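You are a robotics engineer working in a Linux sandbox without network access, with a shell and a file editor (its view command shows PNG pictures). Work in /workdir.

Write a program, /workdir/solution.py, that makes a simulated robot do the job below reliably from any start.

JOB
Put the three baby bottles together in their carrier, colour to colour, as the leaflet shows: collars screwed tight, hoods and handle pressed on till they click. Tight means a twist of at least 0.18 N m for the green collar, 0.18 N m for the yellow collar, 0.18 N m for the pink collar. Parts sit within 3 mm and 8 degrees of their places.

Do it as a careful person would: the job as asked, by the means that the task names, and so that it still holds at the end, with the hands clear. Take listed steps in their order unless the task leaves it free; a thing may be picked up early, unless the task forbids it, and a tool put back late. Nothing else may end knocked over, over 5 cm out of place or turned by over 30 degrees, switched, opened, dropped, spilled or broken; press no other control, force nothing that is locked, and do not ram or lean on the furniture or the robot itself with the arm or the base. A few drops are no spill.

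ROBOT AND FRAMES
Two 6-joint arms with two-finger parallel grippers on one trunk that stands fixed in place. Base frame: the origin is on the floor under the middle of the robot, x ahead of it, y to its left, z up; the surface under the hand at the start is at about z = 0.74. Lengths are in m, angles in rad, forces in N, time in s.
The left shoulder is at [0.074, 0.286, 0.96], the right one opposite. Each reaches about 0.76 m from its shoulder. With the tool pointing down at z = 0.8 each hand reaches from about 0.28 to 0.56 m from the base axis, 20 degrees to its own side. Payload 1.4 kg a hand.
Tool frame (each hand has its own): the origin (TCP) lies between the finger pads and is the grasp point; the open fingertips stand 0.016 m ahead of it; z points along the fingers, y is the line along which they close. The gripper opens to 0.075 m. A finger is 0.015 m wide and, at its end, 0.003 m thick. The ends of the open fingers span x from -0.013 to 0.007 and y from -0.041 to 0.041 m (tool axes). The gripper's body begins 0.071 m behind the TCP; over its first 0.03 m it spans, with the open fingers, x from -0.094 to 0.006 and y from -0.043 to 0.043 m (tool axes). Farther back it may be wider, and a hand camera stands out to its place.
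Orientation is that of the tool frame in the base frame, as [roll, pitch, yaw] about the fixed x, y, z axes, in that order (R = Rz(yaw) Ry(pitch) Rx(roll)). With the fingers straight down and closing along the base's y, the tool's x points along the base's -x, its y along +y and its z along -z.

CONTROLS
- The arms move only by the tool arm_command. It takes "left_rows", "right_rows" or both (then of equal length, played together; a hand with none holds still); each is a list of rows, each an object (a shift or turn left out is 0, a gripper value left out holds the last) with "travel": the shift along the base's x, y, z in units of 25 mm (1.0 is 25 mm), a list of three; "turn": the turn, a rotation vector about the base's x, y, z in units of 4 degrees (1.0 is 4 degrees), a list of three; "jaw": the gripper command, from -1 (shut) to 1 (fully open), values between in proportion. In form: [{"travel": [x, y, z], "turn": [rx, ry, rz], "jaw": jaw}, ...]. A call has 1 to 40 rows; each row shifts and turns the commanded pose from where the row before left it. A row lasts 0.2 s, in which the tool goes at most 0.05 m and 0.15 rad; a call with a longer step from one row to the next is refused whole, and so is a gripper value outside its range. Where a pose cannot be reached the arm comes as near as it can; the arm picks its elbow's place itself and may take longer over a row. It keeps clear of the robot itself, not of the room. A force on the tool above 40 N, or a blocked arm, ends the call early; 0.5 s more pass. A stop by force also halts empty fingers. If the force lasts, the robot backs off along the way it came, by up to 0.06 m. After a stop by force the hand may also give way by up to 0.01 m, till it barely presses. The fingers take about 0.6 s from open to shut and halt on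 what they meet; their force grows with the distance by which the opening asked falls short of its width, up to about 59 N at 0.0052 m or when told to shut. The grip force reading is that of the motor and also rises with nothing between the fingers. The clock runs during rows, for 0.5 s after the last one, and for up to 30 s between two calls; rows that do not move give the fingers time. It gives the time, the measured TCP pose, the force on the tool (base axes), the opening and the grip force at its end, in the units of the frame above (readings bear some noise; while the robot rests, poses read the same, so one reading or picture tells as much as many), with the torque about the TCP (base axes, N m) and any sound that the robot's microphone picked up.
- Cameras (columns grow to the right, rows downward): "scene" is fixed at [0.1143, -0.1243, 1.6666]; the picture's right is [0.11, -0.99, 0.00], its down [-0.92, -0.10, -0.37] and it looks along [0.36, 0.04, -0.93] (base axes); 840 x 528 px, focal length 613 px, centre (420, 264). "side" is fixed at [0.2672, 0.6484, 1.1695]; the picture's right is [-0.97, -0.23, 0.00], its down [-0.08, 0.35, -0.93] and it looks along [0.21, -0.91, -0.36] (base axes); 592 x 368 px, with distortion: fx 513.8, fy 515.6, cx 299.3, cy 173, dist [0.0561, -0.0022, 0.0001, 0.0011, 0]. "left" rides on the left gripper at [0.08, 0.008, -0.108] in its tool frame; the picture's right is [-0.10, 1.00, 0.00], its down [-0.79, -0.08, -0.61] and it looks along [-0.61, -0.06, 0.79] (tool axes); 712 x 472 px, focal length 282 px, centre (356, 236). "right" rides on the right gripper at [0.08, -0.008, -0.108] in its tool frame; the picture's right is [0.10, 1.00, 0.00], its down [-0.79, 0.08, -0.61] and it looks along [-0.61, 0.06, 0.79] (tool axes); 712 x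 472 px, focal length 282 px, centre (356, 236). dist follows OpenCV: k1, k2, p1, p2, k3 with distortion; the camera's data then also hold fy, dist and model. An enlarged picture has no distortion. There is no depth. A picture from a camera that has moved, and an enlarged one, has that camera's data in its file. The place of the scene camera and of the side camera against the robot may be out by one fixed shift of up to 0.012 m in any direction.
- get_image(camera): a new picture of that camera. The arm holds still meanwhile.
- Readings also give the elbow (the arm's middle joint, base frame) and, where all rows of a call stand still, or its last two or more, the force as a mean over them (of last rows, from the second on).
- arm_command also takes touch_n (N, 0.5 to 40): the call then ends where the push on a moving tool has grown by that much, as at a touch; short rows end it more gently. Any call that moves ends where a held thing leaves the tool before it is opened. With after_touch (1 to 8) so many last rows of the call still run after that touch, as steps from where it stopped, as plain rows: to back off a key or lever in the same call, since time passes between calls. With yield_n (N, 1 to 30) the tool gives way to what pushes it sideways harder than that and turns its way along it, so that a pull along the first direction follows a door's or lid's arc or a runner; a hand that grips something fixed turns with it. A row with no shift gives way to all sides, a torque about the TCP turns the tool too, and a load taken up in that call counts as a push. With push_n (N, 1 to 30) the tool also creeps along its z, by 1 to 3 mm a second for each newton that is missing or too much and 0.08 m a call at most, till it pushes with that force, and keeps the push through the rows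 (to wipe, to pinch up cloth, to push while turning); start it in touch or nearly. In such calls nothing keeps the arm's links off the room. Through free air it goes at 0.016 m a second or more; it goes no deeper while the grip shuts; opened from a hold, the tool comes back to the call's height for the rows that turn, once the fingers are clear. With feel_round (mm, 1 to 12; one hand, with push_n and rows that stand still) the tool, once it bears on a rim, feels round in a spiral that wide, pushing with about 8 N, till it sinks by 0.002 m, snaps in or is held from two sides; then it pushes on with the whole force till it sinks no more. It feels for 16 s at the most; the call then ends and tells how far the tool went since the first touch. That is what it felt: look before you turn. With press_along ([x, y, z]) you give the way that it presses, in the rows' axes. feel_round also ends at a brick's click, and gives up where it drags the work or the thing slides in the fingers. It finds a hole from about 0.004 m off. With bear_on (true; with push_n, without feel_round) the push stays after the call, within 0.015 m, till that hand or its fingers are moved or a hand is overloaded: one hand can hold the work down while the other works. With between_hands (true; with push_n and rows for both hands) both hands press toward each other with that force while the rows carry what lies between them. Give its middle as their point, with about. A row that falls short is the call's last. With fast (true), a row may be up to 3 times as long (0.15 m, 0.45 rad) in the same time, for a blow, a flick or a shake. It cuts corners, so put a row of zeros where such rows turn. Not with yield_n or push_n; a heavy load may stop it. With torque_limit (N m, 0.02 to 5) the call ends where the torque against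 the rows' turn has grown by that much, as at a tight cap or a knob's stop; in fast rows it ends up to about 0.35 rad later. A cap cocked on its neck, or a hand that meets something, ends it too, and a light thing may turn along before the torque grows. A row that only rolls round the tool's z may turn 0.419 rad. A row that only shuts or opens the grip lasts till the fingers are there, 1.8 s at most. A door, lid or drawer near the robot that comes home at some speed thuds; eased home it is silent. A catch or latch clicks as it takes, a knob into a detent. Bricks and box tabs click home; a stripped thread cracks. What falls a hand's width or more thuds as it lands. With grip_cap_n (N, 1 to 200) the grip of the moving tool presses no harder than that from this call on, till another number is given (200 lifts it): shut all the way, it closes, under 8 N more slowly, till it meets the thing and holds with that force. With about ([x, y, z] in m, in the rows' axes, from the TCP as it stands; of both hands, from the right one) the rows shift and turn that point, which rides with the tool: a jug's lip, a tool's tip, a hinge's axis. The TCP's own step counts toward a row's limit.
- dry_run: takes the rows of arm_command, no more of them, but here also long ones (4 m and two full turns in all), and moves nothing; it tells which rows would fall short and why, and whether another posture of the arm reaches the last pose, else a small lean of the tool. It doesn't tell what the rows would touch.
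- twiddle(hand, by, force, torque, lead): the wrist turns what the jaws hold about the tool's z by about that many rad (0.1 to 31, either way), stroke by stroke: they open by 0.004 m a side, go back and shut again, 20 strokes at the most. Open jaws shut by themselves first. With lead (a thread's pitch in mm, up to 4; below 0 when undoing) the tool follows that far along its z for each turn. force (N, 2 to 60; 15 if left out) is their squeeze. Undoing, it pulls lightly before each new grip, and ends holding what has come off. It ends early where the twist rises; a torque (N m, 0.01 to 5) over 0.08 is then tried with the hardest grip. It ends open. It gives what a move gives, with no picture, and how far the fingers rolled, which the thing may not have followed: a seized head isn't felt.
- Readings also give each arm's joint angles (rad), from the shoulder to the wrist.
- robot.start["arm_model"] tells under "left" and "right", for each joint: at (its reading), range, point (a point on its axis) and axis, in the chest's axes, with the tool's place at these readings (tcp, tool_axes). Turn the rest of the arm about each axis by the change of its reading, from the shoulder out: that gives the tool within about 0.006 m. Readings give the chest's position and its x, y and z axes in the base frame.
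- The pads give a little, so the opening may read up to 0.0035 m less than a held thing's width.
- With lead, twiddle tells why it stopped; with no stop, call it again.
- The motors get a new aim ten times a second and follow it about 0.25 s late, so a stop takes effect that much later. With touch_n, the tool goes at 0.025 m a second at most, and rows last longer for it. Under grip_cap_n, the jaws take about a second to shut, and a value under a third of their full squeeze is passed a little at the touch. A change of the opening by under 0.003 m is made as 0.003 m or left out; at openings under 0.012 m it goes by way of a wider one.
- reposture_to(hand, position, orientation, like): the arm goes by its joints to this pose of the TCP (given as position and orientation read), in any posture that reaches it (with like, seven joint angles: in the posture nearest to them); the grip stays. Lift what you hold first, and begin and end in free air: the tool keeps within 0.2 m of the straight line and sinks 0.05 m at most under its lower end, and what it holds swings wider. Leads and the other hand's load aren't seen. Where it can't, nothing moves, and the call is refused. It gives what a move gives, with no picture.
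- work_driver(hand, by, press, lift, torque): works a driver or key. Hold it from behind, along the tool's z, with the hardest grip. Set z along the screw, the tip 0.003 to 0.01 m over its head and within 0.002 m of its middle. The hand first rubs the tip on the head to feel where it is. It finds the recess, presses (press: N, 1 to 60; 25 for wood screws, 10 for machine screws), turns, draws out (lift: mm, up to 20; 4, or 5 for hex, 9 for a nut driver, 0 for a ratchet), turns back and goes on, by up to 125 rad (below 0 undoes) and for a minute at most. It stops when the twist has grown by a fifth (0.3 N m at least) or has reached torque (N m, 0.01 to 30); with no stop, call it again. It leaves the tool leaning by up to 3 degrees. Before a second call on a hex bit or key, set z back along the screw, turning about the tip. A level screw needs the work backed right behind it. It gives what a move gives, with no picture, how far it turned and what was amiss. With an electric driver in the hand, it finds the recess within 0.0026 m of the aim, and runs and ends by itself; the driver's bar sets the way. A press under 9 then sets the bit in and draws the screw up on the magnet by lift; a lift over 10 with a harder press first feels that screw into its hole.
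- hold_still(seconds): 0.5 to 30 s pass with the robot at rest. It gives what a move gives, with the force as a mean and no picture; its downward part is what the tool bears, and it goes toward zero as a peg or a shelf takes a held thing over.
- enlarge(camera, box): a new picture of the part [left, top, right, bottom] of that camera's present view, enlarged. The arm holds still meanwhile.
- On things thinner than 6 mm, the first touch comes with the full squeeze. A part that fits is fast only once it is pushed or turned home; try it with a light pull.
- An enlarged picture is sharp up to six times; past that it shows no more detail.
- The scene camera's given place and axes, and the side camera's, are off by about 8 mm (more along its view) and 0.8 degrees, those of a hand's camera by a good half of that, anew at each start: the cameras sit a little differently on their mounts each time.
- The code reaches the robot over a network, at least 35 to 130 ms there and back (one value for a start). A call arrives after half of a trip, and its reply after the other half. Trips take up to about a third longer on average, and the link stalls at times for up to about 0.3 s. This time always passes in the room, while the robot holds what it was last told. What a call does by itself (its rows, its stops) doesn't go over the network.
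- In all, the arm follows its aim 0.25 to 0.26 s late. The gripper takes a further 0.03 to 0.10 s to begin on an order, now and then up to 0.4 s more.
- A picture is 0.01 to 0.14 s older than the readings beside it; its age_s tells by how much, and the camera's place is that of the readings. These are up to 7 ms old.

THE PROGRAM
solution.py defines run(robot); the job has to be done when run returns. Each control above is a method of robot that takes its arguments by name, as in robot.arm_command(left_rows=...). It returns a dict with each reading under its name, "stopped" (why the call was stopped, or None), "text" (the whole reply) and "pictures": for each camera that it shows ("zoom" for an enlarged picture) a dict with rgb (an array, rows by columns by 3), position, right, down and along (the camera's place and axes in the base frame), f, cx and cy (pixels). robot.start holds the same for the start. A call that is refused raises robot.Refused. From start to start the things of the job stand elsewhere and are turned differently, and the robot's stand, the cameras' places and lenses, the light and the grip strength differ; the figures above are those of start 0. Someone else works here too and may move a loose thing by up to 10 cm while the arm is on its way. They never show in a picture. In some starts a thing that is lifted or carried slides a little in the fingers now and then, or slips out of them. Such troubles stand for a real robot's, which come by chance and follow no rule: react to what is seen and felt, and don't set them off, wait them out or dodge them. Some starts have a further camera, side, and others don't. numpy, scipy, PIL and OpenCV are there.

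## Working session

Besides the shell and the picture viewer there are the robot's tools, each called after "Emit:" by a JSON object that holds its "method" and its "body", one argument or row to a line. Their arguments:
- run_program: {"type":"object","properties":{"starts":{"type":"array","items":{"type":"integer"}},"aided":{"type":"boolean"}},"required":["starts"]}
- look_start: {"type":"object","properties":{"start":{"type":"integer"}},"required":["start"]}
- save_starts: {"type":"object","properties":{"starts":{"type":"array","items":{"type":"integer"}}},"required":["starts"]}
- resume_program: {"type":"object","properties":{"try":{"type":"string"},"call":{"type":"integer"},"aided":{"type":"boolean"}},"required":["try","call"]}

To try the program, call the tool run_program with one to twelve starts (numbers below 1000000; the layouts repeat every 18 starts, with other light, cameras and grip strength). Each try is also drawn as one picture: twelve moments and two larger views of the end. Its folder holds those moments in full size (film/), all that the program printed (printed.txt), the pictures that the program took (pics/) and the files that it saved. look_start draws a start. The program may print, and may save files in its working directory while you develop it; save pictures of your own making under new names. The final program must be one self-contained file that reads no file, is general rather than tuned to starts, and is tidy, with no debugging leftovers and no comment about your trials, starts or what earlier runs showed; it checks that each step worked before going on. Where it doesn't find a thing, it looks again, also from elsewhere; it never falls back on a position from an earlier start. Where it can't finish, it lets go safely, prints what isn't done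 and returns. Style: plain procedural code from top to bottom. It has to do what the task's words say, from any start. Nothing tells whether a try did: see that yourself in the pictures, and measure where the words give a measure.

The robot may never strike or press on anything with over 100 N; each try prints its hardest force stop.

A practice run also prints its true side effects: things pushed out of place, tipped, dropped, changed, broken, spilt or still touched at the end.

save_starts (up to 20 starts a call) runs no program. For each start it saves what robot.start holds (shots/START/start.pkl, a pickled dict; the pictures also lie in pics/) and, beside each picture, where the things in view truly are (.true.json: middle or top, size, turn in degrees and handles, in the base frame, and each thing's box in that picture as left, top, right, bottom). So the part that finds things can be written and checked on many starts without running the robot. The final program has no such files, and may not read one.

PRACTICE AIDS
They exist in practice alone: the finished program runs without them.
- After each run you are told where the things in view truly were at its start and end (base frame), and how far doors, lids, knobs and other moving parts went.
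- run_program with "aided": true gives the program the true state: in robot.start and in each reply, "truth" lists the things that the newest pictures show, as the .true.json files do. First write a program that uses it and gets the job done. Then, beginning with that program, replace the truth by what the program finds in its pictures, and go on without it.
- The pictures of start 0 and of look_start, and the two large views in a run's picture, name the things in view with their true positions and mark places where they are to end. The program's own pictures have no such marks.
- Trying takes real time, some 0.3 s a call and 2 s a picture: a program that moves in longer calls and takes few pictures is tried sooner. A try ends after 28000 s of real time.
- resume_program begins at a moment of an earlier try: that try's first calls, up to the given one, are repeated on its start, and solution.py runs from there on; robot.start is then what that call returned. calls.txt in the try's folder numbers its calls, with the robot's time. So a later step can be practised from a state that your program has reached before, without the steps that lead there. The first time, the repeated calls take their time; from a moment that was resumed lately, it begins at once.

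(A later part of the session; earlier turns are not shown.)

```bash
cd /workdir; ls; cmp solution.py final_060.py && echo same; wc -l src/*.py; ls runs | tail -5
```

```text
__pycache__
dev
final.py
final_060.py
lg.sh
m.sh
pics
pm.sh
runs
shots
solution.py
src
src_040
src_047
src_048
src_049
src_051
src_054
src_059
src_060
src_old
start0
stub.py
view
same
   196 src/a_base.py
   195 src/b_shapes.py
   459 src/c_estimate.py
   161 src/d_motion.py
   110 src/e_room.py
   251 src/f_find.py
   372 src/g_plan.py
   310 src/h_hands.py
   534 src/i_steps.py
    26 src/x_drop.py
  2614 total
060_start3607
060_start3608
060_start3609
060_start3610
060_start3611
```

```bash
cd /workdir; cat src/i_steps.py
```

```text
from h_hands import *
# ---------------------------------------------------------------- finding the kit

# heading outwards in degrees, and distance from the arm's base
OVERVIEWS = ((-12, 0.3), (-45, 0.36), (10, 0.3), (-25, 0.41), (-58, 0.33))


def overview_pose(hand, outwards, distance):
    return hand_at(hand, outwards * DEG * SIDE[hand], distance, 1.0, 12 * DEG)


def see_fingers(hand):
    """Learns from the fingers' outline how the hand's camera sits."""
    observe([close_up(hand, tool_pose(hand)[:3, 3], 0.06)], [add_part('fingers', 'black', np.eye(4), np.zeros(6), hand)])


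def survey():
    """Finds the kit, and ties both arms' estimates to it."""
    for hand in HANDS:
        rest(hand)
    find(sharp_picture('scene'), missing(), 0.7)
    for hand in HANDS:
        for outwards, distance in OVERVIEWS[:2]:
            travel(hand, overview_pose(hand, outwards, distance), 0.075)
            see_fingers(hand)
            view = look([hand])[0]
            review(view)
            find(view, missing(), 0.7)
        rest(hand)
    search(False)
    mark_patch()


def nearest_hands(point):
    return sorted(HANDS, key=lambda hand: np.linalg.norm(point - arm_base(hand)))


def look_closely(part, fallen):
    """Checks from near by that a part which was just found is one, and which way up it is."""
    middle = middle_of(part)
    for hand in nearest_hands(middle):
        rest(OTHER[hand])
        if watch(hand, [part], middle):
            look([hand])
            view = close_up(hand, middle_of(part), 0.02 + sight_of(part))
            job['parts'].remove(part)
            if not any(np.linalg.norm(middle_of(part, T) - middle) < 0.03 and try_place(view, part, T, True) for T in part['guesses']):
                find(view, [part], fallen=fallen, area=middle[:2] + np.array([[-0.05], [0.05]]))
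            dev('closely', part['name'], part in job['parts'], part_pose(part)[:3, 3], part_pose(part)[:3, 2], view=view, truth=part)  # DEV
            if part not in job['parts']:
                job['mistaken'].append((part['name'], middle))
            elif part_pose(part)[2, 2] > 0.995 and abs(part_pose(part)[2, 3] - TABLE) < 0.004:
                stands_at(part, TABLE)
            return


def search(fallen):
    """Looks for whatever is missing, from one place after another."""
    for camera, place in 2 * ([('scene', None)] + [(hand, place) for place in OVERVIEWS for hand in HANDS]):
        wanted = missing()
        if not wanted:
            break
        for hand in HANDS:
            if hand != camera:
                rest(hand)
        if place is None or travel(camera, overview_pose(camera, *place), 0.075):
            view = sharp_picture(camera)
            observe([view], job['parts'])
            review(view)
            for part in wanted:
                any(try_place(view, part, T, True) for T in part['guesses'])
            find(view, missing(), fallen=fallen)
            dev('searched', camera, [part['name'] for part in missing()], view=view)  # DEV
            for part in wanted:
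                if part in job['parts'] and part['kind'] != 'carrier':
                    look_closely(part, fallen)
    job['mistaken'] = []


# ---------------------------------------------------------------- the joints

HOOD_TOP = 45 * MM
PITCH = 3 * MM
COLLAR_HOME = 101.5 * MM
ROLL_LIMIT = 1.75


def join(part, bottle, foot):
    """From now on the part is a piece of the bottle."""
    bottle['pieces'].append(part['pieces'][0][:2] + (foot,))
    job['parts'], job['kit'] = ([other for other in job[name] if other is not part] for name in ('parts', 'kit'))


def split(bottle):
    """Takes the bottle's topmost piece to be a part of its own again."""
    kind, colour, foot = bottle['pieces'].pop()
    part = add_part(kind, colour, part_pose(bottle) @ pose(foot), [0.0015, 0.0015, 0.0007, 0.01, 0.01, 0])
    job['parts'].append(part)
    job['kit'].append(part)
    return part


def on_bottle(part, bottle):
    return apply(inverse(part_pose(bottle)), part_pose(part)[:3, 3])


def lies_on(part, seat):
    """Whether a part seems to be on its seat; a collar may be some way down its thread."""
    aside, above, lean = off_seat(part, seat)
    return aside < 1.5 * seat['play'] and -0.008 < above < 1.2 * seat['proud'] and lean < 4 * DEG


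def check_in_ring(bottle, seat):
    """Looks whether a bottle stands properly in its ring. If not, it counts as loose."""
    bottle['loose'] = True
    loosen(seat['base'], [0.001, 0.001, 0, 0, 0, 0.01])
    if sits(bottle, seat):
        stands_at(bottle, TABLE + PLATE)
        bottle['loose'] = False


def stand_in_ring(bottle, grip, seat):
    if lower_into(bottle, grip, seat, 0.001):
        let_go(bottle['holder'], bottle, grip)
        check_in_ring(bottle, seat)


def still_stands(bottle):
    """Goes to look at a bottle that was put in its ring. False if it has to be put there anew."""
    seat = make_seat('bottle', the('carrier'), bottle['colour'])
    for hand in HANDS:
        rest(hand)
    review(*look(['scene'], seat_point(seat), 0.2))
    for hand in nearest_hands(seat_point(seat)):
        if watch(hand, [bottle, seat['base']], seat_point(seat) + 0.03 * UP):
            look_at([seat['base']], [hand])
            check_in_ring(bottle, seat)
            break
    return not bottle['loose']


def lay_on(part, grip, seat):
    if drop_on(part, grip, seat):
        join(part, seat['base'], seat['at'])


def top_offset(bottle):
    """How far off centre a bottle's topmost piece lies. None if it's gone or askew, and has to be laid on anew."""
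    foot, top = bottle['pieces'][-1][2] * UP, split(bottle)
    if not any(look_at([top, bottle], HANDS, middle_of(top), reach) for reach in (0.045, 0.08)):
        top['guesses'] = [part_pose(top)]
        forget(top)
        return None
    off = on_bottle(top, bottle) * [1, 1, 0]
    dev('top off', top['name'], off * 1e3, '%.2f' % top['fit'])  # DEV
    if not lies_on(top, make_seat(top['kind'], bottle)):
        return None
    join(top, bottle, foot + off)
    return off


def lay_teat_on(teat, grip, seat):
    if top_offset(seat['base']) is not None:
        lay_on(teat, grip, seat)


def lay_collar_on(collar, grip, seat):
    """A collar only goes over a teat that lies well centred, and then draws it to the middle."""
    bottle, off = seat['base'], top_offset(seat['base'])
    if off is not None and drop_on(collar, grip, dict(seat, at=seat['at'] + off / 2)):
        bottle['pieces'][1:] = [(kind, colour, foot * UP) for kind, colour, foot in bottle['pieces'][1:]]
        join(collar, bottle, seat['at'])


def press_hood_on(hood, grip, seat):
    """Lays a hood on its collar and presses it with the shut fingertips till it clicks."""
    hand, bottle = hood['holder'], seat['base']
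    R = leaning(seat['yaw'], min(upright_tilt(in_hand(hood)), 60 * DEG))

    def goal(height):
        return pose(part_pose(hood)[:3, 3] + (HOOD_TOP + height) * UP - R @ FINGERTIP, R)

    if drop_on(hood, grip, seat):
        lift(hand, HOOD_TOP + 0.012)
        move(hand, [goal(0.015)], jaw=-1, grip_cap_n=15)
        for force in (15, 18, 22, 26):
            look_at([hood], HANDS, goal(0)[:3, 3], 0.06)
            creep(hand, goal(0.002))
            move(hand, [goal(-0.001)], 0.002)
            dev('  tip', (tool_pose(hand) - goal(0))[:3, 3] * 1e3, np.arccos(-R[2, 2]) / DEG)  # DEV
            press(hand, apply(tool_pose(hand), FINGERTIP), force)
            move(hand, [goal(0.02)], 0.01)
            loosen(bottle, [0.001, 0.001, 0, 0, 0, 0])
            if not sits(hood, seat) or clicked(seat):
                break
    if clicked(seat):
        print(f"The {hood['name']} has clicked on.")
        join(hood, bottle, seat['at'])


def press_handle_on(handle, grip, seat):
    """Lets the handle down onto its peg, grips its knob hard and presses it till it clicks."""
    hand = handle['holder']
    if not lower_into(handle, grip, seat, 0.003):
        return
    let_go(hand, handle, grip)
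    for force in (19, 23, 27, 31):
        loosen(seat['base'], [0.002, 0.002, 0, 0, 0, 0.02])
        if clicked(seat) or not sits(handle, seat):
            break
        settle(hand, grasp_pose(grip_point(handle, grip), grip, seat['yaw'], np.arccos(-tool_pose(hand)[2, 2])), 0.002)
        set_jaws(hand, 0, grip_cap_n=200)
        if holds(hand, grip):
            press(hand, seat_point(seat), force)
        set_jaws(hand, grip['open'])
    handle['loose'] = not clicked(seat)


def twist_on(bottle):
    """Starts a collar on its thread by strokes about the upright, bearing down so that the bottle stays."""
    collar, grip = split(bottle), GRIPS['collar']
    collar['balks'] = list(bottle['balks'])
    stroke = longest_stroke(collar, bottle)
    if not np.isfinite(stroke['cost']):
        raise RuntimeError(f"no room to turn the {collar['name']}")
    hand, yaw = stroke['hand'], heading(stroke['hand'], part_pose(collar)[:3, 3]) + stroke['turn']
    angles = -np.arange(5 * DEG, stroke['span'] + DEG, 5 * DEG)
    dev('strokes', stroke)  # DEV
    if reach_round(collar, grip, stroke):
        for turned in np.arange(stroke['span'], 720 * DEG, stroke['span']):
            set_jaws(hand, 0, grip_cap_n=30)
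            T, foot = tool_pose(hand), part_pose(collar)[:3, 3]
            if abs(opening(hand) - grip['width']) < 0.003:
                move(hand, [T] + [raised(turn_about(foot, angle * UP) @ T, angle * PITCH / (2 * np.pi)) for angle in angles],
                     push=pressing(foot, 12))
                move(hand, [tool_pose(hand)])
            set_jaws(hand, grip['open'])
            loosen(collar, [0.002, 0.002, 0.0007, 0.01, 0.01, 0])
            loosen(bottle, [0.001, 0.001, 0, 0, 0, 0])
            loosen(the('carrier'), [0.0015, 0.0015, 0, 0, 0, 0.01])
            look_at([collar, bottle], [hand], foot, 0.06)
            foot = part_pose(collar)[:3, 3]
            move(hand, [grasp_pose(foot + 0.002 * UP, grip, yaw + angle, stroke['tilt']) for angle in np.r_[angles[::-2], 0]])
            look_at([collar, bottle], [hand], foot, 0.06)
            dev('stroke', on_bottle(collar, bottle) * 1e3, '%.2f' % collar['fit'], truth=collar)  # DEV
            if not shows(collar) and not look_at([collar], [hand], foot, 0.09):
                collar['guesses'] = [part_pose(collar)]
                forget(collar)
                break
            if turned > 230 * DEG and on_bottle(collar, bottle)[2] < ON_BOTTLE['collar'] - 0.0013:
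                job['started'].add(bottle['colour'])
                break
            settle(hand, grasp_pose(part_pose(collar)[:3, 3], grip, yaw, stroke['tilt']), 0.0015, 3)
        lift(hand, 0.06)
    if collar in job['parts'] and (bottle['colour'] in job['started'] or lies_on(collar, make_seat('collar', bottle))):
        join(collar, bottle, on_bottle(collar, bottle) * UP)
        bottle['balks'] = collar['balks']


def stations(bottle):
    """The best tool poses that hold the bottle out level, well over the table, where the other hand can turn it by its foot."""
    hand, turner, local = bottle['holder'], OTHER[bottle['holder']], inverse(in_hand(bottle))
    room, options = room_for(turner, alone=True), []
    for x, y, z, bearing, slope in itertools.product((0.32, 0.38), (0.0, -0.06), (1.1, 1.16, 1.22), (60, 75), (0, 12, 24)):
        axis = np.cos(slope * DEG) * level(bearing * DEG * SIDE[hand]) + np.sin(slope * DEG) * UP
        feet = np.array([pose([x, y * SIDE[hand], z], turn_onto(UP, axis) @ rot(UP * roll)) for roll in np.arange(0, 360, 15) * DEG])
        turning = np.concatenate([feet @ pose(UP * depth) for depth in (0.012, -0.08)])
        turning = turning[abs(joints_for(turner, turning)[0][:, 5]) < ROLL_LIMIT + 0.1]
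        own, gap = reach_slack(hand, feet @ local), survey_poses(room, turning, hand_points(0.075))[0]
        options.append((min(own.max(), reach_slack(turner, turning).min(), gap.min() + 0.01) - 0.1 * z, feet[own.argmax()] @ local))
    return [T for _, T in sorted(options, key=lambda option: -option[0])[:4]]


def roll(hand, angle, step, **options):
    aim, count = job['aim'][hand], int(np.ceil(abs(angle) / step))
    return command(hand, [aim @ pose(np.zeros(3), rot(UP * angle * (i + 1) / count)) for i in range(count)], **options)


def wrist_roll(hand, T=None):
    return posture(hand, read_pose(hand) if T is None else T)['angles'][5]


def behind(bottle, back, turn=-ROLL_LIMIT):
    """The free hand's pose in line with a held bottle, this far back from a grip on its foot, with the wrist rolled to a turn."""
    turner = OTHER[bottle['holder']]
    poses = [part_pose(bottle) @ pose((0.012 - back) * UP, rot(UP * angle)) for angle in np.arange(0, 360, 5) * DEG]
    T = poses[abs(posture(turner, np.array(poses))['angles'][:, 5]).argmin()]
    return T @ pose(np.zeros(3), rot(UP * (turn - wrist_roll(turner, T))))


def meet(bottle, grip):
    """Holds a bottle out and brings the other hand up behind its foot. True if both are there."""
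    hand, turner = bottle['holder'], OTHER[bottle['holder']]
    for station in stations(bottle):
        rest(turner)
        arrived = travel(hand, station)
        if not holds(hand, grip) or not see_held(bottle, [hand]):
            return False
        if arrived and travel(turner, behind(bottle, 0.09), 0.075):
            return True
    return False


def twist_felt(hand, axis):
    return np.array(job['reply'][hand + '_moment']) @ axis


def turn_bottle(hand, turner, axis, step):
    """One stroke of the turning hand. Gives the twist that the holding hand felt as the collar came up, or 0."""
    idle = twist_felt(hand, axis)
    set_jaws(turner, 0, grip_cap_n=45)
    dev('grip', opening(turner), '%.2f %.2f' % (idle, twist_felt(hand, axis)), job['reply'][hand + '_ft_force'], job['reply'][turner + '_ft_force'])  # DEV
    while opening(turner) > 0.04 and wrist_roll(turner) < ROLL_LIMIT - 0.2:
        stopped = roll(turner, ROLL_LIMIT - wrist_roll(turner), step, torque_limit=0.2)
        dev('rolled', '%.2f' % wrist_roll(turner), '%.2f %.2f' % (twist_felt(hand, axis) - idle, -twist_felt(turner, axis)), stopped)  # DEV
        if not stopped:
            break
        for _ in range(16):
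            roll(turner, 0.025, 0.025)
            held, turning = twist_felt(hand, axis) - idle, -twist_felt(turner, axis)
            dev('  twist %.2f %.2f lag %.3f' % (held, turning, trail(turner)[5]))  # DEV
            if (held > 0.28 and turning > 0.5) or turning > 0.75:
                roll(turner, -0.15, 0.05)
                return held
    return 0.0


def screw_tight(bottle, grip):
    """One hand holds the collar while the other turns the bottle by its foot till both feel the twist."""
    hand, turner = bottle['holder'], OTHER[bottle['holder']]
    look_at([bottle], HANDS, middle_of(bottle), 0.1)
    move(turner, [behind(bottle, 0.04)], 0.01)
    for _ in range(6):
        if not holds(hand, grip) or not see_held(bottle, [hand]):
            break
        settle(turner, behind(bottle, 0), 0.002, 3)
        look([turner], part_pose(bottle)[:3, 3], 0.06)
        settle(turner, behind(bottle, 0), 0.0015, 3)
        kind, colour, foot = bottle['pieces'][-1]
        to_go = foot[2] - COLLAR_HOME - 2 * ROLL_LIMIT * PITCH / (2 * np.pi)
        twist = turn_bottle(hand, turner, part_pose(bottle)[:3, 2], 0.12 if to_go > PITCH / 3 else 0.05)
        tight = twist > 0.2
        bottle['pieces'][-1] = (kind, colour, (COLLAR_HOME + max(to_go, 0) * (not tight)) * UP)
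        set_jaws(turner, 0.075)
        if tight:
            print(f'The {colour} collar is tightened with {twist:.2f} N m.')
            job['tight'].add(colour)
            break
        roll(turner, -ROLL_LIMIT - wrist_roll(turner), 0.13)
    move(turner, [behind(bottle, 0.09, wrist_roll(turner))], 0.015)


# ---------------------------------------------------------------- the job

JOINTS = {'bottle': stand_in_ring, 'vent': lay_on, 'teat': lay_teat_on, 'collar': lay_collar_on, 'hood': press_hood_on, 'handle': press_handle_on}


def has(bottle, kind):
    return any(piece[0] == kind for piece in bottle['pieces'])


def open_seats(kind):
    """The seats that still wait for a part of this kind, by colour."""
    if kind == 'handle':
        return {'white': make_seat(kind, the('carrier'))} if the(kind)['loose'] else {}
    bottles = {colour: the('bottle', colour) for colour in COLOURS}
    if kind == 'bottle':
        return {colour: make_seat(kind, the('carrier'), colour) for colour, bottle in bottles.items() if bottle['loose']}
    return {colour: make_seat(kind, bottle) for colour, bottle in bottles.items() if not has(bottle, kind)}


def loose_parts():
    return [part for part in job['parts'] if part['loose'] and part['kind'] != 'carrier']


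def deliver(part, grip, seat):
    """Makes the joint of a held part; where that fails, the part is left on its seat or on the table for another try."""
    hand, part['guesses'] = part['holder'], places_on(seat)
    if bring_over(part, grip, seat):
        dev(checkpoint='over')  # DEV
        JOINTS[part['kind']](part, grip, seat)
    if part['holder']:
        lift_clear(part)
        rest(OTHER[hand])
        set_down(part, grip, free_spots(part, seat_point(seat)))
    elif opening(hand) > 0.02:
        lift(hand, max(headroom(part, grip), seat['clears']) + 0.013)


def tighten(bottle):
    """Takes a bottle out by its collar, screws that tight and puts the bottle back."""
    dev('== tighten', checkpoint='twisted')  # DEV
    grip = dict(GRIPS['collar'], tip=bottle['pieces'][-1][2][2] + GRIPS['collar']['tip'], force=200)
    costs = taking_costs(bottle, grip)
    carry = best_carry(costs, costs)
    if take(bottle, grip, carry):
        bottle['loose'] = True
        if meet(bottle, grip):
            screw_tight(bottle, grip)
        rest(OTHER[carry['hand']])
        dev('tight' if bottle['colour'] in job['tight'] else 'NOT TIGHT', truth=bottle)  # DEV
        if holds(carry['hand'], grip):
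            see_held(bottle, [carry['hand']])
        deliver(bottle, grip, make_seat('bottle', the('carrier'), bottle['colour']))
    elif bottle in missing():
        job['started'].discard(bottle['colour'])


def shift(part, avoid):
    """Stands a part upright on a better spot of the table. False if there is no way to."""
    spots = free_spots(part, avoid)
    carry = best_shift(part, spots)
    dev('SHIFT', part['name'], part_pose(part)[:3, 3], part_pose(part)[:3, 2], {k: v for k, v in carry.items() if k != 'grip'}, carry.get('grip', {}).get('tip'), checkpoint='shift')  # DEV
    part['shifts'] += np.isfinite(carry['cost'])
    if np.isfinite(carry['cost']) and take(part, carry['grip'], carry):
        set_down(part, carry['grip'], spots)
    return np.isfinite(carry['cost'])


def make_way(part):
    """Moves a part that can't be carried straight to its seat, or first what stands in the way of moving it."""
    print(f"Making the {part['name']} easier to take.")
    place = middle_of(part)
    distances = [(np.linalg.norm(middle_of(other) - place), other) for other in loose_parts() if other is not part and other['shifts'] < 4]
    near = blocking = [other for distance, other in sorted(distances, key=lambda pair: pair[0]) if distance < 0.22]
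    cost_of = sweeping_cost if taking_cost(part, near) > 8 and taking_cost(part, near) > sweeping_cost(part, near) else taking_cost
    bearable = cost_of(part, near) + 2.5
    for other in near[::-1]:
        fewer = [each for each in blocking if each is not other]
        blocking = fewer if cost_of(part, fewer) <= bearable else blocking
    if any(shift(other, place) for other in blocking) or cost_of is sweeping_cost and sweep(part):
        return
    if shift(part, place if upright(part) else np.zeros(3)) or sweep(part):
        return
    if not np.isfinite(bearable) or not any(shift(other, place) for other in near):
        raise RuntimeError(f"the {part['name']} is out of reach")


def gets_shut_in(part):
    """Whether a part that can be moved now would be hard to get at once the bottles stand in the carrier."""
    if part['kind'] == 'bottle' or not upright(part):
        return False
    now, later = (taking_cost(part, loose_parts(), later) for later in (False, True))
    return later > 5 and (now < later - 0.5 if np.isfinite(now) else best_sweep(part, loose_parts()) is not None)


def suits(part, colour):
    return part['colour'] == colour or part['colour'] not in COLOURS


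def fit_one(kind, seats):
    """Fits the easiest part of a kind."""
    parts, grip = [part for part in loose_parts() if part['kind'] == kind], GRIPS[kind]
    for part in parts:
        seat = next((seat for colour, seat in seats.items() if suits(part, colour) and lies_on(part, seat)), None)
        if seat and kind in ('vent', 'teat', 'collar'):
            return join(part, seat['base'], seat['at'])
        if seat and kind == 'bottle' and (still_stands(part) or part in missing()):
            return
        if perched(part) or not upright(part):
            return make_way(part)
    if kind == 'bottle':
        for part in filter(gets_shut_in, loose_parts()):
            return make_way(part)
    taking = [taking_costs(part, grip) for part in parts]
    placing = {colour: placing_costs(seat, grip) for colour, seat in seats.items()}
    pairings = [[(best_carry(costs, placing[colour]), part, seats[colour]) for part, costs, colour in zip(parts, taking, order)]
                for order in itertools.permutations(seats) if all(map(suits, parts, order))]
    pairing = min(pairings, key=lambda pairs: sum(min(pair[0]['cost'], 20) for pair in pairs))
    carry, part, seat = min(pairing, key=lambda pair: pair[0]['cost'])
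    dev('== next', part['name'], part_pose(part)[:2, 3], carry['hand'], '%.1f' % carry['cost'], checkpoint=kind)  # DEV
    if carry['cost'] > 12:
        return make_way(part)
    if take(part, grip, carry):
        deliver(part, grip, seat)
        if kind in ON_BOTTLE and not has(seat['base'], kind):
            still_stands(seat['base'])


def advance():
    """Does the next thing that the leaflet asks for. False when nothing is left."""
    for part in missing():
        print(f"Looking for the {part['name']}.")
    search(True)
    if missing():
        raise RuntimeError('not found: ' + ', '.join(part['name'] for part in missing()))
    slack = [the('bottle', colour) for colour in COLOURS if has(the('bottle', colour), 'collar') and colour not in job['tight']]
    for kind in JOINTS:
        if kind == 'collar' and slack:
            (tighten if slack[0]['colour'] in job['started'] else twist_on)(slack[0])
            return True
        if open_seats(kind):
            fit_one(kind, open_seats(kind))
            return True
    return False


def leave_off():
    """Puts down what a hand still holds and takes both hands clear."""
    for part in [part for part in job['parts'] if part['holder']]:
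        set_down(part, GRIPS[part['kind']], free_spots(part, np.zeros(3)))
    for hand in HANDS:
        rest(hand)


def attempt(step):
    """Runs a step; whatever stops it, the program goes on. True if it ran to its end."""
    try:
        step()
        return True
    except Exception as trouble:
        import traceback; dev('TROUBLE', traceback.format_exc()[-900:])  # DEV
        print('Stopped:', trouble)
        return False


def assemble():
    for _ in range(70):
        if not advance() and all(still_stands(the('bottle', colour)) for colour in COLOURS):
            return


def run(robot):
    start_job(robot)
    list_kit()
    attempt(survey)
    for _ in range(3):
        finished = attempt(assemble)
        attempt(leave_off)
        if finished:
            break
    undone = [f'{colour} {kind}' for kind in JOINTS for colour in open_seats(kind)]
    undone += [f'tightening the {colour} collar' for colour in COLOURS if colour not in job['tight']]
    print('Not done: ' + ', '.join(undone) if undone else 'All three bottles are put together in the carrier.')
```

```bash
cd /workdir; cat src/g_plan.py
```

```text
from f_find import *
# ---------------------------------------------------------------- choosing routes

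def swing(hand, A, B):
    """Poses from A to B with every joint turning evenly."""
    a, b = posture(hand, np.array([A, B]))['angles']
    return tool_at(hand, np.linspace(a, b, int((abs(b - a) * [1, 1, 1, 0.6, 0.6, 0.4]).max() / 0.04) + 2))


def way_cost(room, poses, body, least):
    """The length of a way, with a surcharge where it is tight."""
    gap, exposed = survey_poses(room, poses, body)
    if gap.min() < least:
        return np.inf
    steps = np.linalg.norm(np.diff(spread(poses, np.array([[0, 0, 0], [0, 0, -0.2], [0.1, 0, -0.1]])), axis=0), axis=2).max(1)
    return steps @ (1 + 25 * ramp(gap, 0.045, 0) ** 2 + 30 * exposed)[1:]


def ways_up(room, T, body):
    """Straight ways from a pose into more open space, as (cost, poses)."""
    hand = room['hand']
    least = min(survey_poses(room, T[None], body)[0][0] - 0.003, 0.01)
    slack = min(reach_slack(hand, T[None])[0], 0.002)
    ways = [(0.0, T[None])]
    for rise, back in itertools.product((0, 0.03, 0.06, 0.1, 0.14, 0.18, 0.24), (0, 0.02, 0.07, 0.14)):
        top = pose(rise * UP - back * level(heading(hand, T[:3, 3]))) @ T
        poses = between(T, top, np.linspace(0, 1, int(np.hypot(rise, back) / 0.016) + 2))
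        if rise + back and reach_slack(hand, poses).min() > slack - 0.001:
            ways.append((way_cost(room, poses, body, least), poses))
    return [way for way in ways if np.isfinite(way[0])]


def paced(room, poses, body):
    """Thins out the poses of a way, one for each row, so that the hand goes faster the more room it has."""
    pace = np.clip(0.9 * survey_poses(room, poses, body)[0][1:], 0.012, 0.043)
    rows = np.cumsum(np.maximum(np.linalg.norm(np.diff(poses[:, :3, 3], axis=0), axis=1) / pace,
                                np.linalg.norm(rotvec(poses[1:, :3, :3] @ poses[:-1, :3, :3].transpose(0, 2, 1)), axis=1) / pace / 3))
    if not len(rows):
        return poses
    marks = np.interp(np.linspace(0, rows[-1], int(rows[-1]) + 2)[1:], np.r_[0, rows], np.arange(len(poses)))
    return np.array([between(poses[int(mark)], poses[int(np.ceil(mark))], [mark % 1])[0] for mark in marks])


def route(hand, goal, body):
    """Poses that take a hand to the goal clear of everything, or None."""
    room, start = room_for(hand), tool_pose(hand)
    least = min(survey_poses(room, np.array([start, goal]), body)[0].min() - 0.003, 0.01)
    if survey_poses(room, goal[None], body)[0][0] < 0.001 or reach_slack(hand, goal[None])[0] < -0.003:
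        return None
    perch = hand_at(hand, (heading(hand, start[:3, 3]) + heading(hand, goal[:3, 3])) / 2, 0.42, 1.15, 55 * DEG)
    choices = []
    for (up_cost, up), (down_cost, down) in itertools.product(ways_up(room, start, body), ways_up(room, goal, body)):
        for stops in ([up[-1], down[-1]], [up[-1], perch, down[-1]]):
            length = np.linalg.norm(np.diff(np.array(stops)[:, :3, 3], axis=0), axis=1).sum()
            choices.append((up_cost + down_cost, length, up, stops, down))
    best_cost, best = np.inf, None
    for number, (cost, length, up, stops, down) in enumerate(sorted(choices, key=lambda choice: choice[0] + choice[1])):
        if cost + length > best_cost - 0.1 or (number > 60 and best is not None):
            break
        across = np.concatenate([swing(hand, A, B) for A, B in zip(stops, stops[1:])])
        if survey_poses(room, across[::5], body)[0].min() > least:
            cost += way_cost(room, across, body, least)
            if cost < best_cost:
                best_cost, best = cost, (up, across, down[::-1])
    job['route'] = (number, best_cost)  # DEV
    return best and np.concatenate([paced(room, leg, body) for leg in best if len(leg) > 1])


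def hand_at(hand, angle, distance, height, tilt):
    """A tool pose in line with the arm."""
    return pose(arm_base(hand) * [1, 1, 0] + distance * level(angle) + height * UP, leaning(angle, tilt))


def rest_pose(hand):
    return hand_at(hand, 42 * DEG * SIDE[hand], 0.25, 1.02, 10 * DEG)


# ---------------------------------------------------------------- choosing grips

TILTS = np.arange(15, 73, 3) * DEG
TURNS = np.arange(-70, 71, 10) * DEG
FINGERTIP = np.array([6.5, 0, 16.5]) * MM   # the lowest corner of a leaning finger
FINGER_LENGTH = 82.5 * MM


def make_grips(rows):
    """From the fingertips' height above the part's foot in mm, the squeeze in N and the opening that is read in mm."""
    return {kind: {'tip': tip * MM, 'force': force, 'width': width * MM, 'open': min(2 * SHAPES[kind]['radius'] + 0.018, 0.075),
                   'widest': (width + 6) * MM, 'along': 0.0, 'tilts': TILTS} for kind, (tip, force, width) in rows.items()}


GRIPS = make_grips({'bottle': (62, 20, 46), 'vent': (6, 12, 33), 'teat': (8.5, 9, 20), 'collar': (2.5, 25, 43.7),
                    'hood': (3, 15, 42), 'handle': (160, 35, 28.5)})
# these reach farther and into tighter places, but only do for moving a part on the table
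HIGH_GRIPS = make_grips({'bottle': (78, 20, 46), 'vent': (13.8, 12, 15.5), 'teat': (24, 9, 8), 'collar': (11, 25, 39),
                         'hood': (28, 10, 36), 'handle': (120, 35, 13)})
LYING_GRIP_AT = {'bottle': 58 * MM, 'vent': 9 * MM, 'teat': 8 * MM, 'collar': 6 * MM, 'hood': 12 * MM, 'handle': 125 * MM}


def upright(part):
    return part_pose(part)[2, 2] > 0.85


def lying(part):
    return abs(part_pose(part)[2, 2]) <= 0.85


def heights(part):
    return apply(part_pose(part), part_points(part))[:, 2]


def perched(part):
    """Whether a vent or teat is on a bottle, where the usual grip would take hold of what is under it too."""
    return part['kind'] in ('vent', 'teat') and part_pose(part)[2, 3] > TABLE + 0.08


def grips_for(part):
    """The grips by which a part can be moved on the table, each with a surcharge."""
    kind = part['kind']
    if perched(part) and upright(part):
        return [(HIGH_GRIPS[kind], 0)]
    if upright(part):
        return [(GRIPS[kind], 0), (dict(HIGH_GRIPS[kind], widest=0.075), 4)]
    along = LYING_GRIP_AT[kind]
    tip = max(heights(part).min() + 0.004 - apply(part_pose(part), along * UP)[2], -0.013)
    width = (HIGH_GRIPS if kind == 'handle' else GRIPS)[kind]['width']
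    return [(dict(GRIPS[kind], along=along, tip=tip, width=width, widest=0.075, tilts=np.arange(-36, 55, 6) * DEG), 0)]


def grip_point(part, grip):
    """The point from which a grip's height counts."""
    T = part_pose(part)
    return apply(T, grip['along'] * UP) + (T[:3, 2] - UP) * grip['tip'] * upright(part)


def headroom(part, grip):
    """How far the fingers must rise from a grip to be clear above the part."""
    return heights(part).max() - grip_point(part, grip)[2] - grip['tip'] + 0.012


def grasp_pose(point, grip, yaw, tilt):
    """The tool pose that takes a part with its grip point here."""
    R = leaning(yaw, tilt)
    depth, rise = -4 * np.cos(2 * tilt) * MM, max(0, -11.5 * np.sin(tilt)) * MM
    return pose(point + (grip['tip'] + rise) * UP + depth * level(yaw) - R @ FINGERTIP, R)


def turns_for(hand, part):
    """The turns from the arm's heading at which the fingers can close on a part."""
    if not lying(part):
        return TURNS
    T = part_pose(part)
    return (np.arctan2(T[1, 2], T[0, 2]) - heading(hand, T[:3, 3]) + [0, np.pi]) % (2 * np.pi) - np.pi


def pose_costs(room, poses, body, lift, margin=0.003):
    """How awkward each tool pose is; it must be clear of everything and within reach, also when raised by lift."""
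    slack, high = (reach_slack(room['hand'], raised(poses, height)) for height in (0, lift))
    slack = np.minimum(slack, reach_slack(room['hand'], raised(poses, min(lift, 0.05))))
    costs, fit = np.full(len(poses), np.inf), slack > 0.005
    if fit.any():
        gap, exposed = survey_poses(room, poses[fit], body)
        tight = 0.012 / np.maximum(gap, MM) + 0.008 / np.maximum(slack[fit], MM)
        costs[fit] = np.where(gap > margin, tight + 20 * exposed + 3 * (high[fit] < 0.004), np.inf)
    return costs


def grasp_costs(room, point, grip, lift, turns=TURNS):
    """The cost of gripping at a place for each tilt (rows) and each turn from the arm's heading (columns)."""
    poses = np.array([grasp_pose(point, grip, heading(room['hand'], point) + turn, tilt) for tilt in grip['tilts'] for turn in turns])
    costs = pose_costs(room, poses, hand_points(grip['open']), lift).reshape(-1, len(turns))
    return costs + 2 * (grip['tilts'][:, None] - 30 * DEG) ** 2 + 0.5 * turns ** 2


def taking_costs(part, grip, leave_out=(), later=False):
    """The costs of taking a part with either hand, raised near grips that have already failed where it is."""
    point, costs = grip_point(part, grip), {}
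    for hand in HANDS:
        turns = turns_for(hand, part)
        costs[hand] = grasp_costs(room_for(hand, [part, *leave_out], True, later), point, grip, headroom(part, grip) + 0.013, turns)
        costs[hand][headroom(part, grip) * np.cos(grip['tilts']) > FINGER_LENGTH] = np.inf
        for balk in part['balks']:
            if balk['hand'] == hand and np.linalg.norm(balk['place'] - middle_of(part)) < 0.02:
                costs[hand] += 1 + 4 * np.exp(-((grip['tilts'][:, None] - balk['tilt']) / 0.2) ** 2 - ((turns - balk['turn']) / 0.4) ** 2)
    return costs


def taking_cost(part, leave_out=(), later=False):
    return min(costs.min() + extra for grip, extra in grips_for(part) for costs in taking_costs(part, grip, leave_out, later).values())


def seat_point(seat):
    return apply(part_pose(seat['base']), seat['at'])


def room_at(seat, hand):
    return room_for(hand, [seat['base']] if seat['base']['kind'] != 'carrier' else [], True)


def placing_costs(seat, grip):
    return {hand: grasp_costs(room_at(seat, hand), seat_point(seat), grip, seat['lift']) for hand in HANDS}


def best_carry(taking, placing):
    """The cheapest hand and tilt for both ends of a carry, with the turn for taking."""
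    options = [{'cost': taking[hand][i].min() + placing[hand][i].min(), 'hand': hand, 'tilt': tilt, 'turn': TURNS[taking[hand][i].argmin()]}
               for hand in HANDS for i, tilt in enumerate(TILTS)]
    return min(options, key=lambda option: option['cost'])


def longest_stroke(collar, bottle):
    """The hand, tilt and two turns between which a collar on its bottle can be twisted farthest."""
    options = []
    for hand, costs in taking_costs(collar, GRIPS['collar'], [bottle]).items():
        for i, first, last in itertools.product(range(len(TILTS)), range(len(TURNS)), range(len(TURNS))):
            if 0 < first - last <= 9:
                options.append({'cost': costs[i, last:first + 1].max() - 3 * (TURNS[first] - TURNS[last]), 'hand': hand,
                                'tilt': TILTS[i], 'turn': TURNS[first], 'span': TURNS[first] - TURNS[last]})
    return min(options, key=lambda option: option['cost'])


def upright_tilt(local):
    """The tool's tilt at which a part that it holds at this local pose stands upright."""
    return np.arctan2(-local[0, 2], -local[2, 2])


def hold_pose(local, foot, yaw):
    """The tool pose that stands a part, held at this local pose, upright with its foot here."""
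    R = leaning(yaw, upright_tilt(local))
    R = turn_onto(R @ local[:3, 2], UP) @ R
    return pose(foot - R @ local[:3, 3], R)


def in_hand(part):
    return inverse(tool_pose(part['holder'])) @ part_pose(part)


def holding_costs(part, grip, seat, yaws):
    """How awkward it is to stand a held part on its seat with the hand coming from each of these headings."""
    poses = np.array([hold_pose(in_hand(part), seat_point(seat), yaw) for yaw in yaws])
    return pose_costs(room_at(seat, part['holder']), poses, hand_points(grip['open']), seat['lift'], 0.0005)


def hidden_shares(hand, poses, points, parts):
    """For each tool pose, what share of the points other parts hide from the hand's camera."""
    eyes = np.repeat((poses @ job['mount'][hand]['T'])[:, :3, 3], len(points), axis=0)
    hidden = np.zeros(len(eyes), bool)
    for part, shape, _, foot, axis in solids(all_frames()):
        if part not in parts:
            hidden |= covers(shape, foot, axis, np.tile(points, (len(poses), 1)), eyes, 0)
    return hidden.reshape(len(poses), -1).mean(1)


def best_yaw(part, grip, seat):
    """The heading from which a held part is easiest to stand on its seat, and stays in the camera's sight."""
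    hand, yaws = part['holder'], heading(part['holder'], seat_point(seat)) + TURNS
    poses = np.array([hold_pose(in_hand(part), seat_point(seat), yaw) for yaw in yaws])
    hidden = hidden_shares(hand, poses, seat_point(seat) + part_points(part)[::3], [part, seat['base']])
    return yaws[(holding_costs(part, grip, seat, yaws) + 0.5 * TURNS ** 2 + 1.5 * hidden).argmin()]


def free_spots(part, avoid):
    """Free places on the table, away from a point, from which both hands can take a part later on, as (cost, place)."""
    rooms, grip = [room_for(hand, [part], True, True) for hand in HANDS], GRIPS[part['kind']]
    grid = np.array(list(itertools.product(np.arange(0.26, 0.6, 0.02), np.arange(-0.3, 0.31, 0.02), [TABLE])))
    gap = gap_to_parts(rooms[0], grid + 0.005 * UP)
    inside = -(grid[:, :2] @ job['patch'][:, :2].T + job['patch'][:, 2]).max(1)
    rank = np.linalg.norm(grid[:, :2] - [0.38, 0], axis=1) - 10 * gap
    free = (gap > SHAPES[part['kind']]['radius'] + 0.012) & (inside > 0.02) & (np.linalg.norm((grid - avoid)[:, :2], axis=1) > 0.1)
    spots = []
    for spot in grid[free][np.argsort(rank[free])]:
        if len(spots) < 16 and all(np.linalg.norm(spot - other) > 0.035 for _, other in spots):
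            spots.append((sum(np.minimum(grasp_costs(room, spot, grip, 0.05).min(1), 8).mean() for room in rooms), spot))
    return spots


def best_set_down(hand, part, local, spots):
    """Where and how to set a held part down, as upright as the hand can hold it: (cost, tool pose, place)."""
    points, ideal, shape = apply(local, part_points(part)), upright_tilt(local), SHAPES[part['kind']]
    limits = np.array([(-90, 90), (-42, 66), (-36, 57), (-30, 51), (-24, 45), (-15, 36)]) * DEG
    options = []
    for (cost, spot), turn, lean in itertools.product(spots, np.arange(-100, 101, 20) * DEG, np.unique(np.clip(ideal, *limits.T)) - ideal):
        yaw = heading(hand, spot) + turn
        T = turn_about(spot, lean * np.cross(level(yaw), UP)) @ hold_pose(local, spot, yaw)
        T = raised(T, TABLE - min(apply(T, points)[:, 2].min(), apply(T, FINGER)[:, 2].min() - 0.001))
        options.append((cost + 0.5 * turn ** 2 + 8 * abs(lean) * shape['height'] / shape['radius'], T, spot))
    if not options:
        return np.inf, None, None
    body = np.r_[hand_points(GRIPS[part['kind']]['open']), points[::3]]
    costs = pose_costs(room_for(hand, [part], True), np.array([T for _, T, _ in options]), body, 0.04) + [cost for cost, _, _ in options]
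    return (costs.min(),) + options[costs.argmin()][1:]


def best_shift(part, spots):
    """The cheapest way to take a part and stand it on one of the spots."""
    options = [{'cost': np.inf}]
    for grip, extra in grips_for(part):
        for hand, costs in taking_costs(part, grip).items():
            point, turns = grip_point(part, grip), turns_for(hand, part)
            for i, j in np.argwhere(np.isfinite(costs)):
                if lying(part) or j == costs[i].argmin():
                    local = inverse(grasp_pose(point, grip, heading(hand, point) + turns[j], grip['tilts'][i])) @ part_pose(part)
                    options.append({'cost': costs[i, j] + best_set_down(hand, part, local, spots)[0] + extra,
                                    'hand': hand, 'grip': grip, 'tilt': grip['tilts'][i], 'turn': turns[j]})
    return min(options, key=lambda option: option['cost'])


def sweep_poses(part, hand, side, turn, tilt, length):
    """Tool poses in which the flat side of the shut fingers pushes a part sideways over the table."""
    middle, points = middle_of(part), apply(part_pose(part), part_points(part))
    yaw = heading(hand, middle) + turn
    R = leaning(yaw, tilt) @ rot(UP * side * 90 * DEG)
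    tip = np.r_[middle[:2], TABLE + 0.008] + 0.0055 * level(yaw) + ((points - middle) @ R[:, 0]).min() * R[:, 0]
    return np.array([pose(tip + step * R[:, 0] - R @ FINGERTIP, R) for step in np.arange(-0.012, length + MM, 0.012)])


def best_sweep(part, leave_out=()):
    """How best to push a part to where a hand can take it: (cost, what sweep_poses takes), or None."""
    rooms = {hand: room_for(hand, [part, *leave_out], True) for hand in HANDS}
    points, options = apply(part_pose(part), part_points(part)), []
    for hand, side, turn, length in itertools.product(HANDS, (-1, 1), np.arange(-20, 21, 5) * DEG, (0.036, 0.06, 0.084)):
        ways = {tilt: sweep_poses(part, hand, side, turn, tilt, length) for tilt in TILTS[7:17]}
        cost, tilt = min((pose_costs(rooms[hand], poses, hand_points(0), 0.03, 0).max(), tilt) for tilt, poses in ways.items())
        shifts = ways[tilt][1:, :3, 3] - ways[tilt][1, :3, 3]
        if np.isfinite(cost) and gap_to_parts(rooms[hand], points + shifts[1:, None]).min() > 0.004:
            cost += min(grasp_costs(rooms[taker], grip_point(part, grip) + shifts[-1], grip, 0.04, turns_for(taker, part)).min() + extra
                        for taker in HANDS for grip, extra in grips_for(part))
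            options.append((cost + 10 * length, (hand, side, turn, tilt, length)))
    job['options'] = options  # DEV
    return min((option for option in options if np.isfinite(option[0])), default=None)


def sweeping_cost(part, leave_out=()):
    return (best_sweep(part, leave_out) or [np.inf])[0] + 3


def best_lookout(hand, parts, middle):
    """Poses from which an idle hand's camera sees the parts well, and from the side of the working hand's."""
    mount, poses, costs = job['mount'][hand], [], []
    for turn, tilt, roll, distance in itertools.product(range(-45, 46, 15), (3, 18, 33), (-70, 0, 70), (0.13, 0.19, 0.27)):
        R = leaning(heading(hand, middle) + turn * DEG, tilt * DEG) @ rot(UP * roll * DEG)
        poses.append(pose(middle - distance * R @ mount['T'][:3, 2], R))
        costs.append(0.6 * (roll != 0))
    poses, costs = (np.array(values)[reach_slack(hand, np.array(poses)) > 0.01] for values in (poses, costs))
    gap, exposed = survey_poses(room_for(hand), poses, hand_points(0.075))
    frames, ahead = all_frames(), unit((middle - camera_frame(OTHER[hand])[0][:3, 3]) * [1, 1, 0])
    costs += 3 * hidden_shares(hand, poses, middle + block(*[(-10, 0, 10)] * 3), parts) + 20 * exposed - 10 * gap
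    costs -= np.linalg.norm(np.cross((poses @ mount['T'])[:, :3, 2], ahead), axis=1)
    pieces, options = solids(frames), []
    for i in [i for i in np.argsort(costs) if gap[i] > 0.02][:40]:
        view = dict(mount, T=poses[i] @ mount['T'], rgb=np.zeros(tuple(mount['size'][::-1]) + (0,)))
        there = dict(frames, **{hand: (poses[i], frames[hand][1])})
        counts = [sum(len(edge['points']) for _, edge in visible_edges(view, part, there, pieces)) for part in parts]
        options.append((costs[i] - np.log(np.add(counts, 2)).mean(), i))
    return [poses[i] for _, i in sorted(options)[:3]]


# For each kind of part, in mm: how far above its seat it first meets its base, passes over it, and should be able to go;
# the gap at which it is lined up, how much of the joint a close look takes in, and how far it may seem beside and above its place
SEATS = {'bottle': (20, 20, 60, 4, 65, 4, 9), 'handle': (18, 18, 180, 3, 80, 2.5, 4), 'vent': (11, 11, 50, 2.4, 45, 1.5, 2.8),
         'teat': (4, 4, 45, 2.4, 45, 0.9, 2.8), 'collar': (9.1, 42, 70, 2.4, 50, 1.6, 2.8), 'hood': (7.5, 38, 70, 2.4, 55, 2, 2.8)}


def make_seat(kind, base, colour=None):
    """Where a part of this kind belongs on its base."""
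    at = ON_BOTTLE[kind] * UP if kind in ON_BOTTLE else RING_AT.get(colour, PEG_AT)
    return dict(zip(('meets', 'clears', 'lift', 'gap', 'sight', 'play', 'proud'), np.array(SEATS[kind]) * MM),
                base=base, at=at, clicks=job['clicks'])


def clicked(seat):
    return job['clicks'] > seat['clicks']
```

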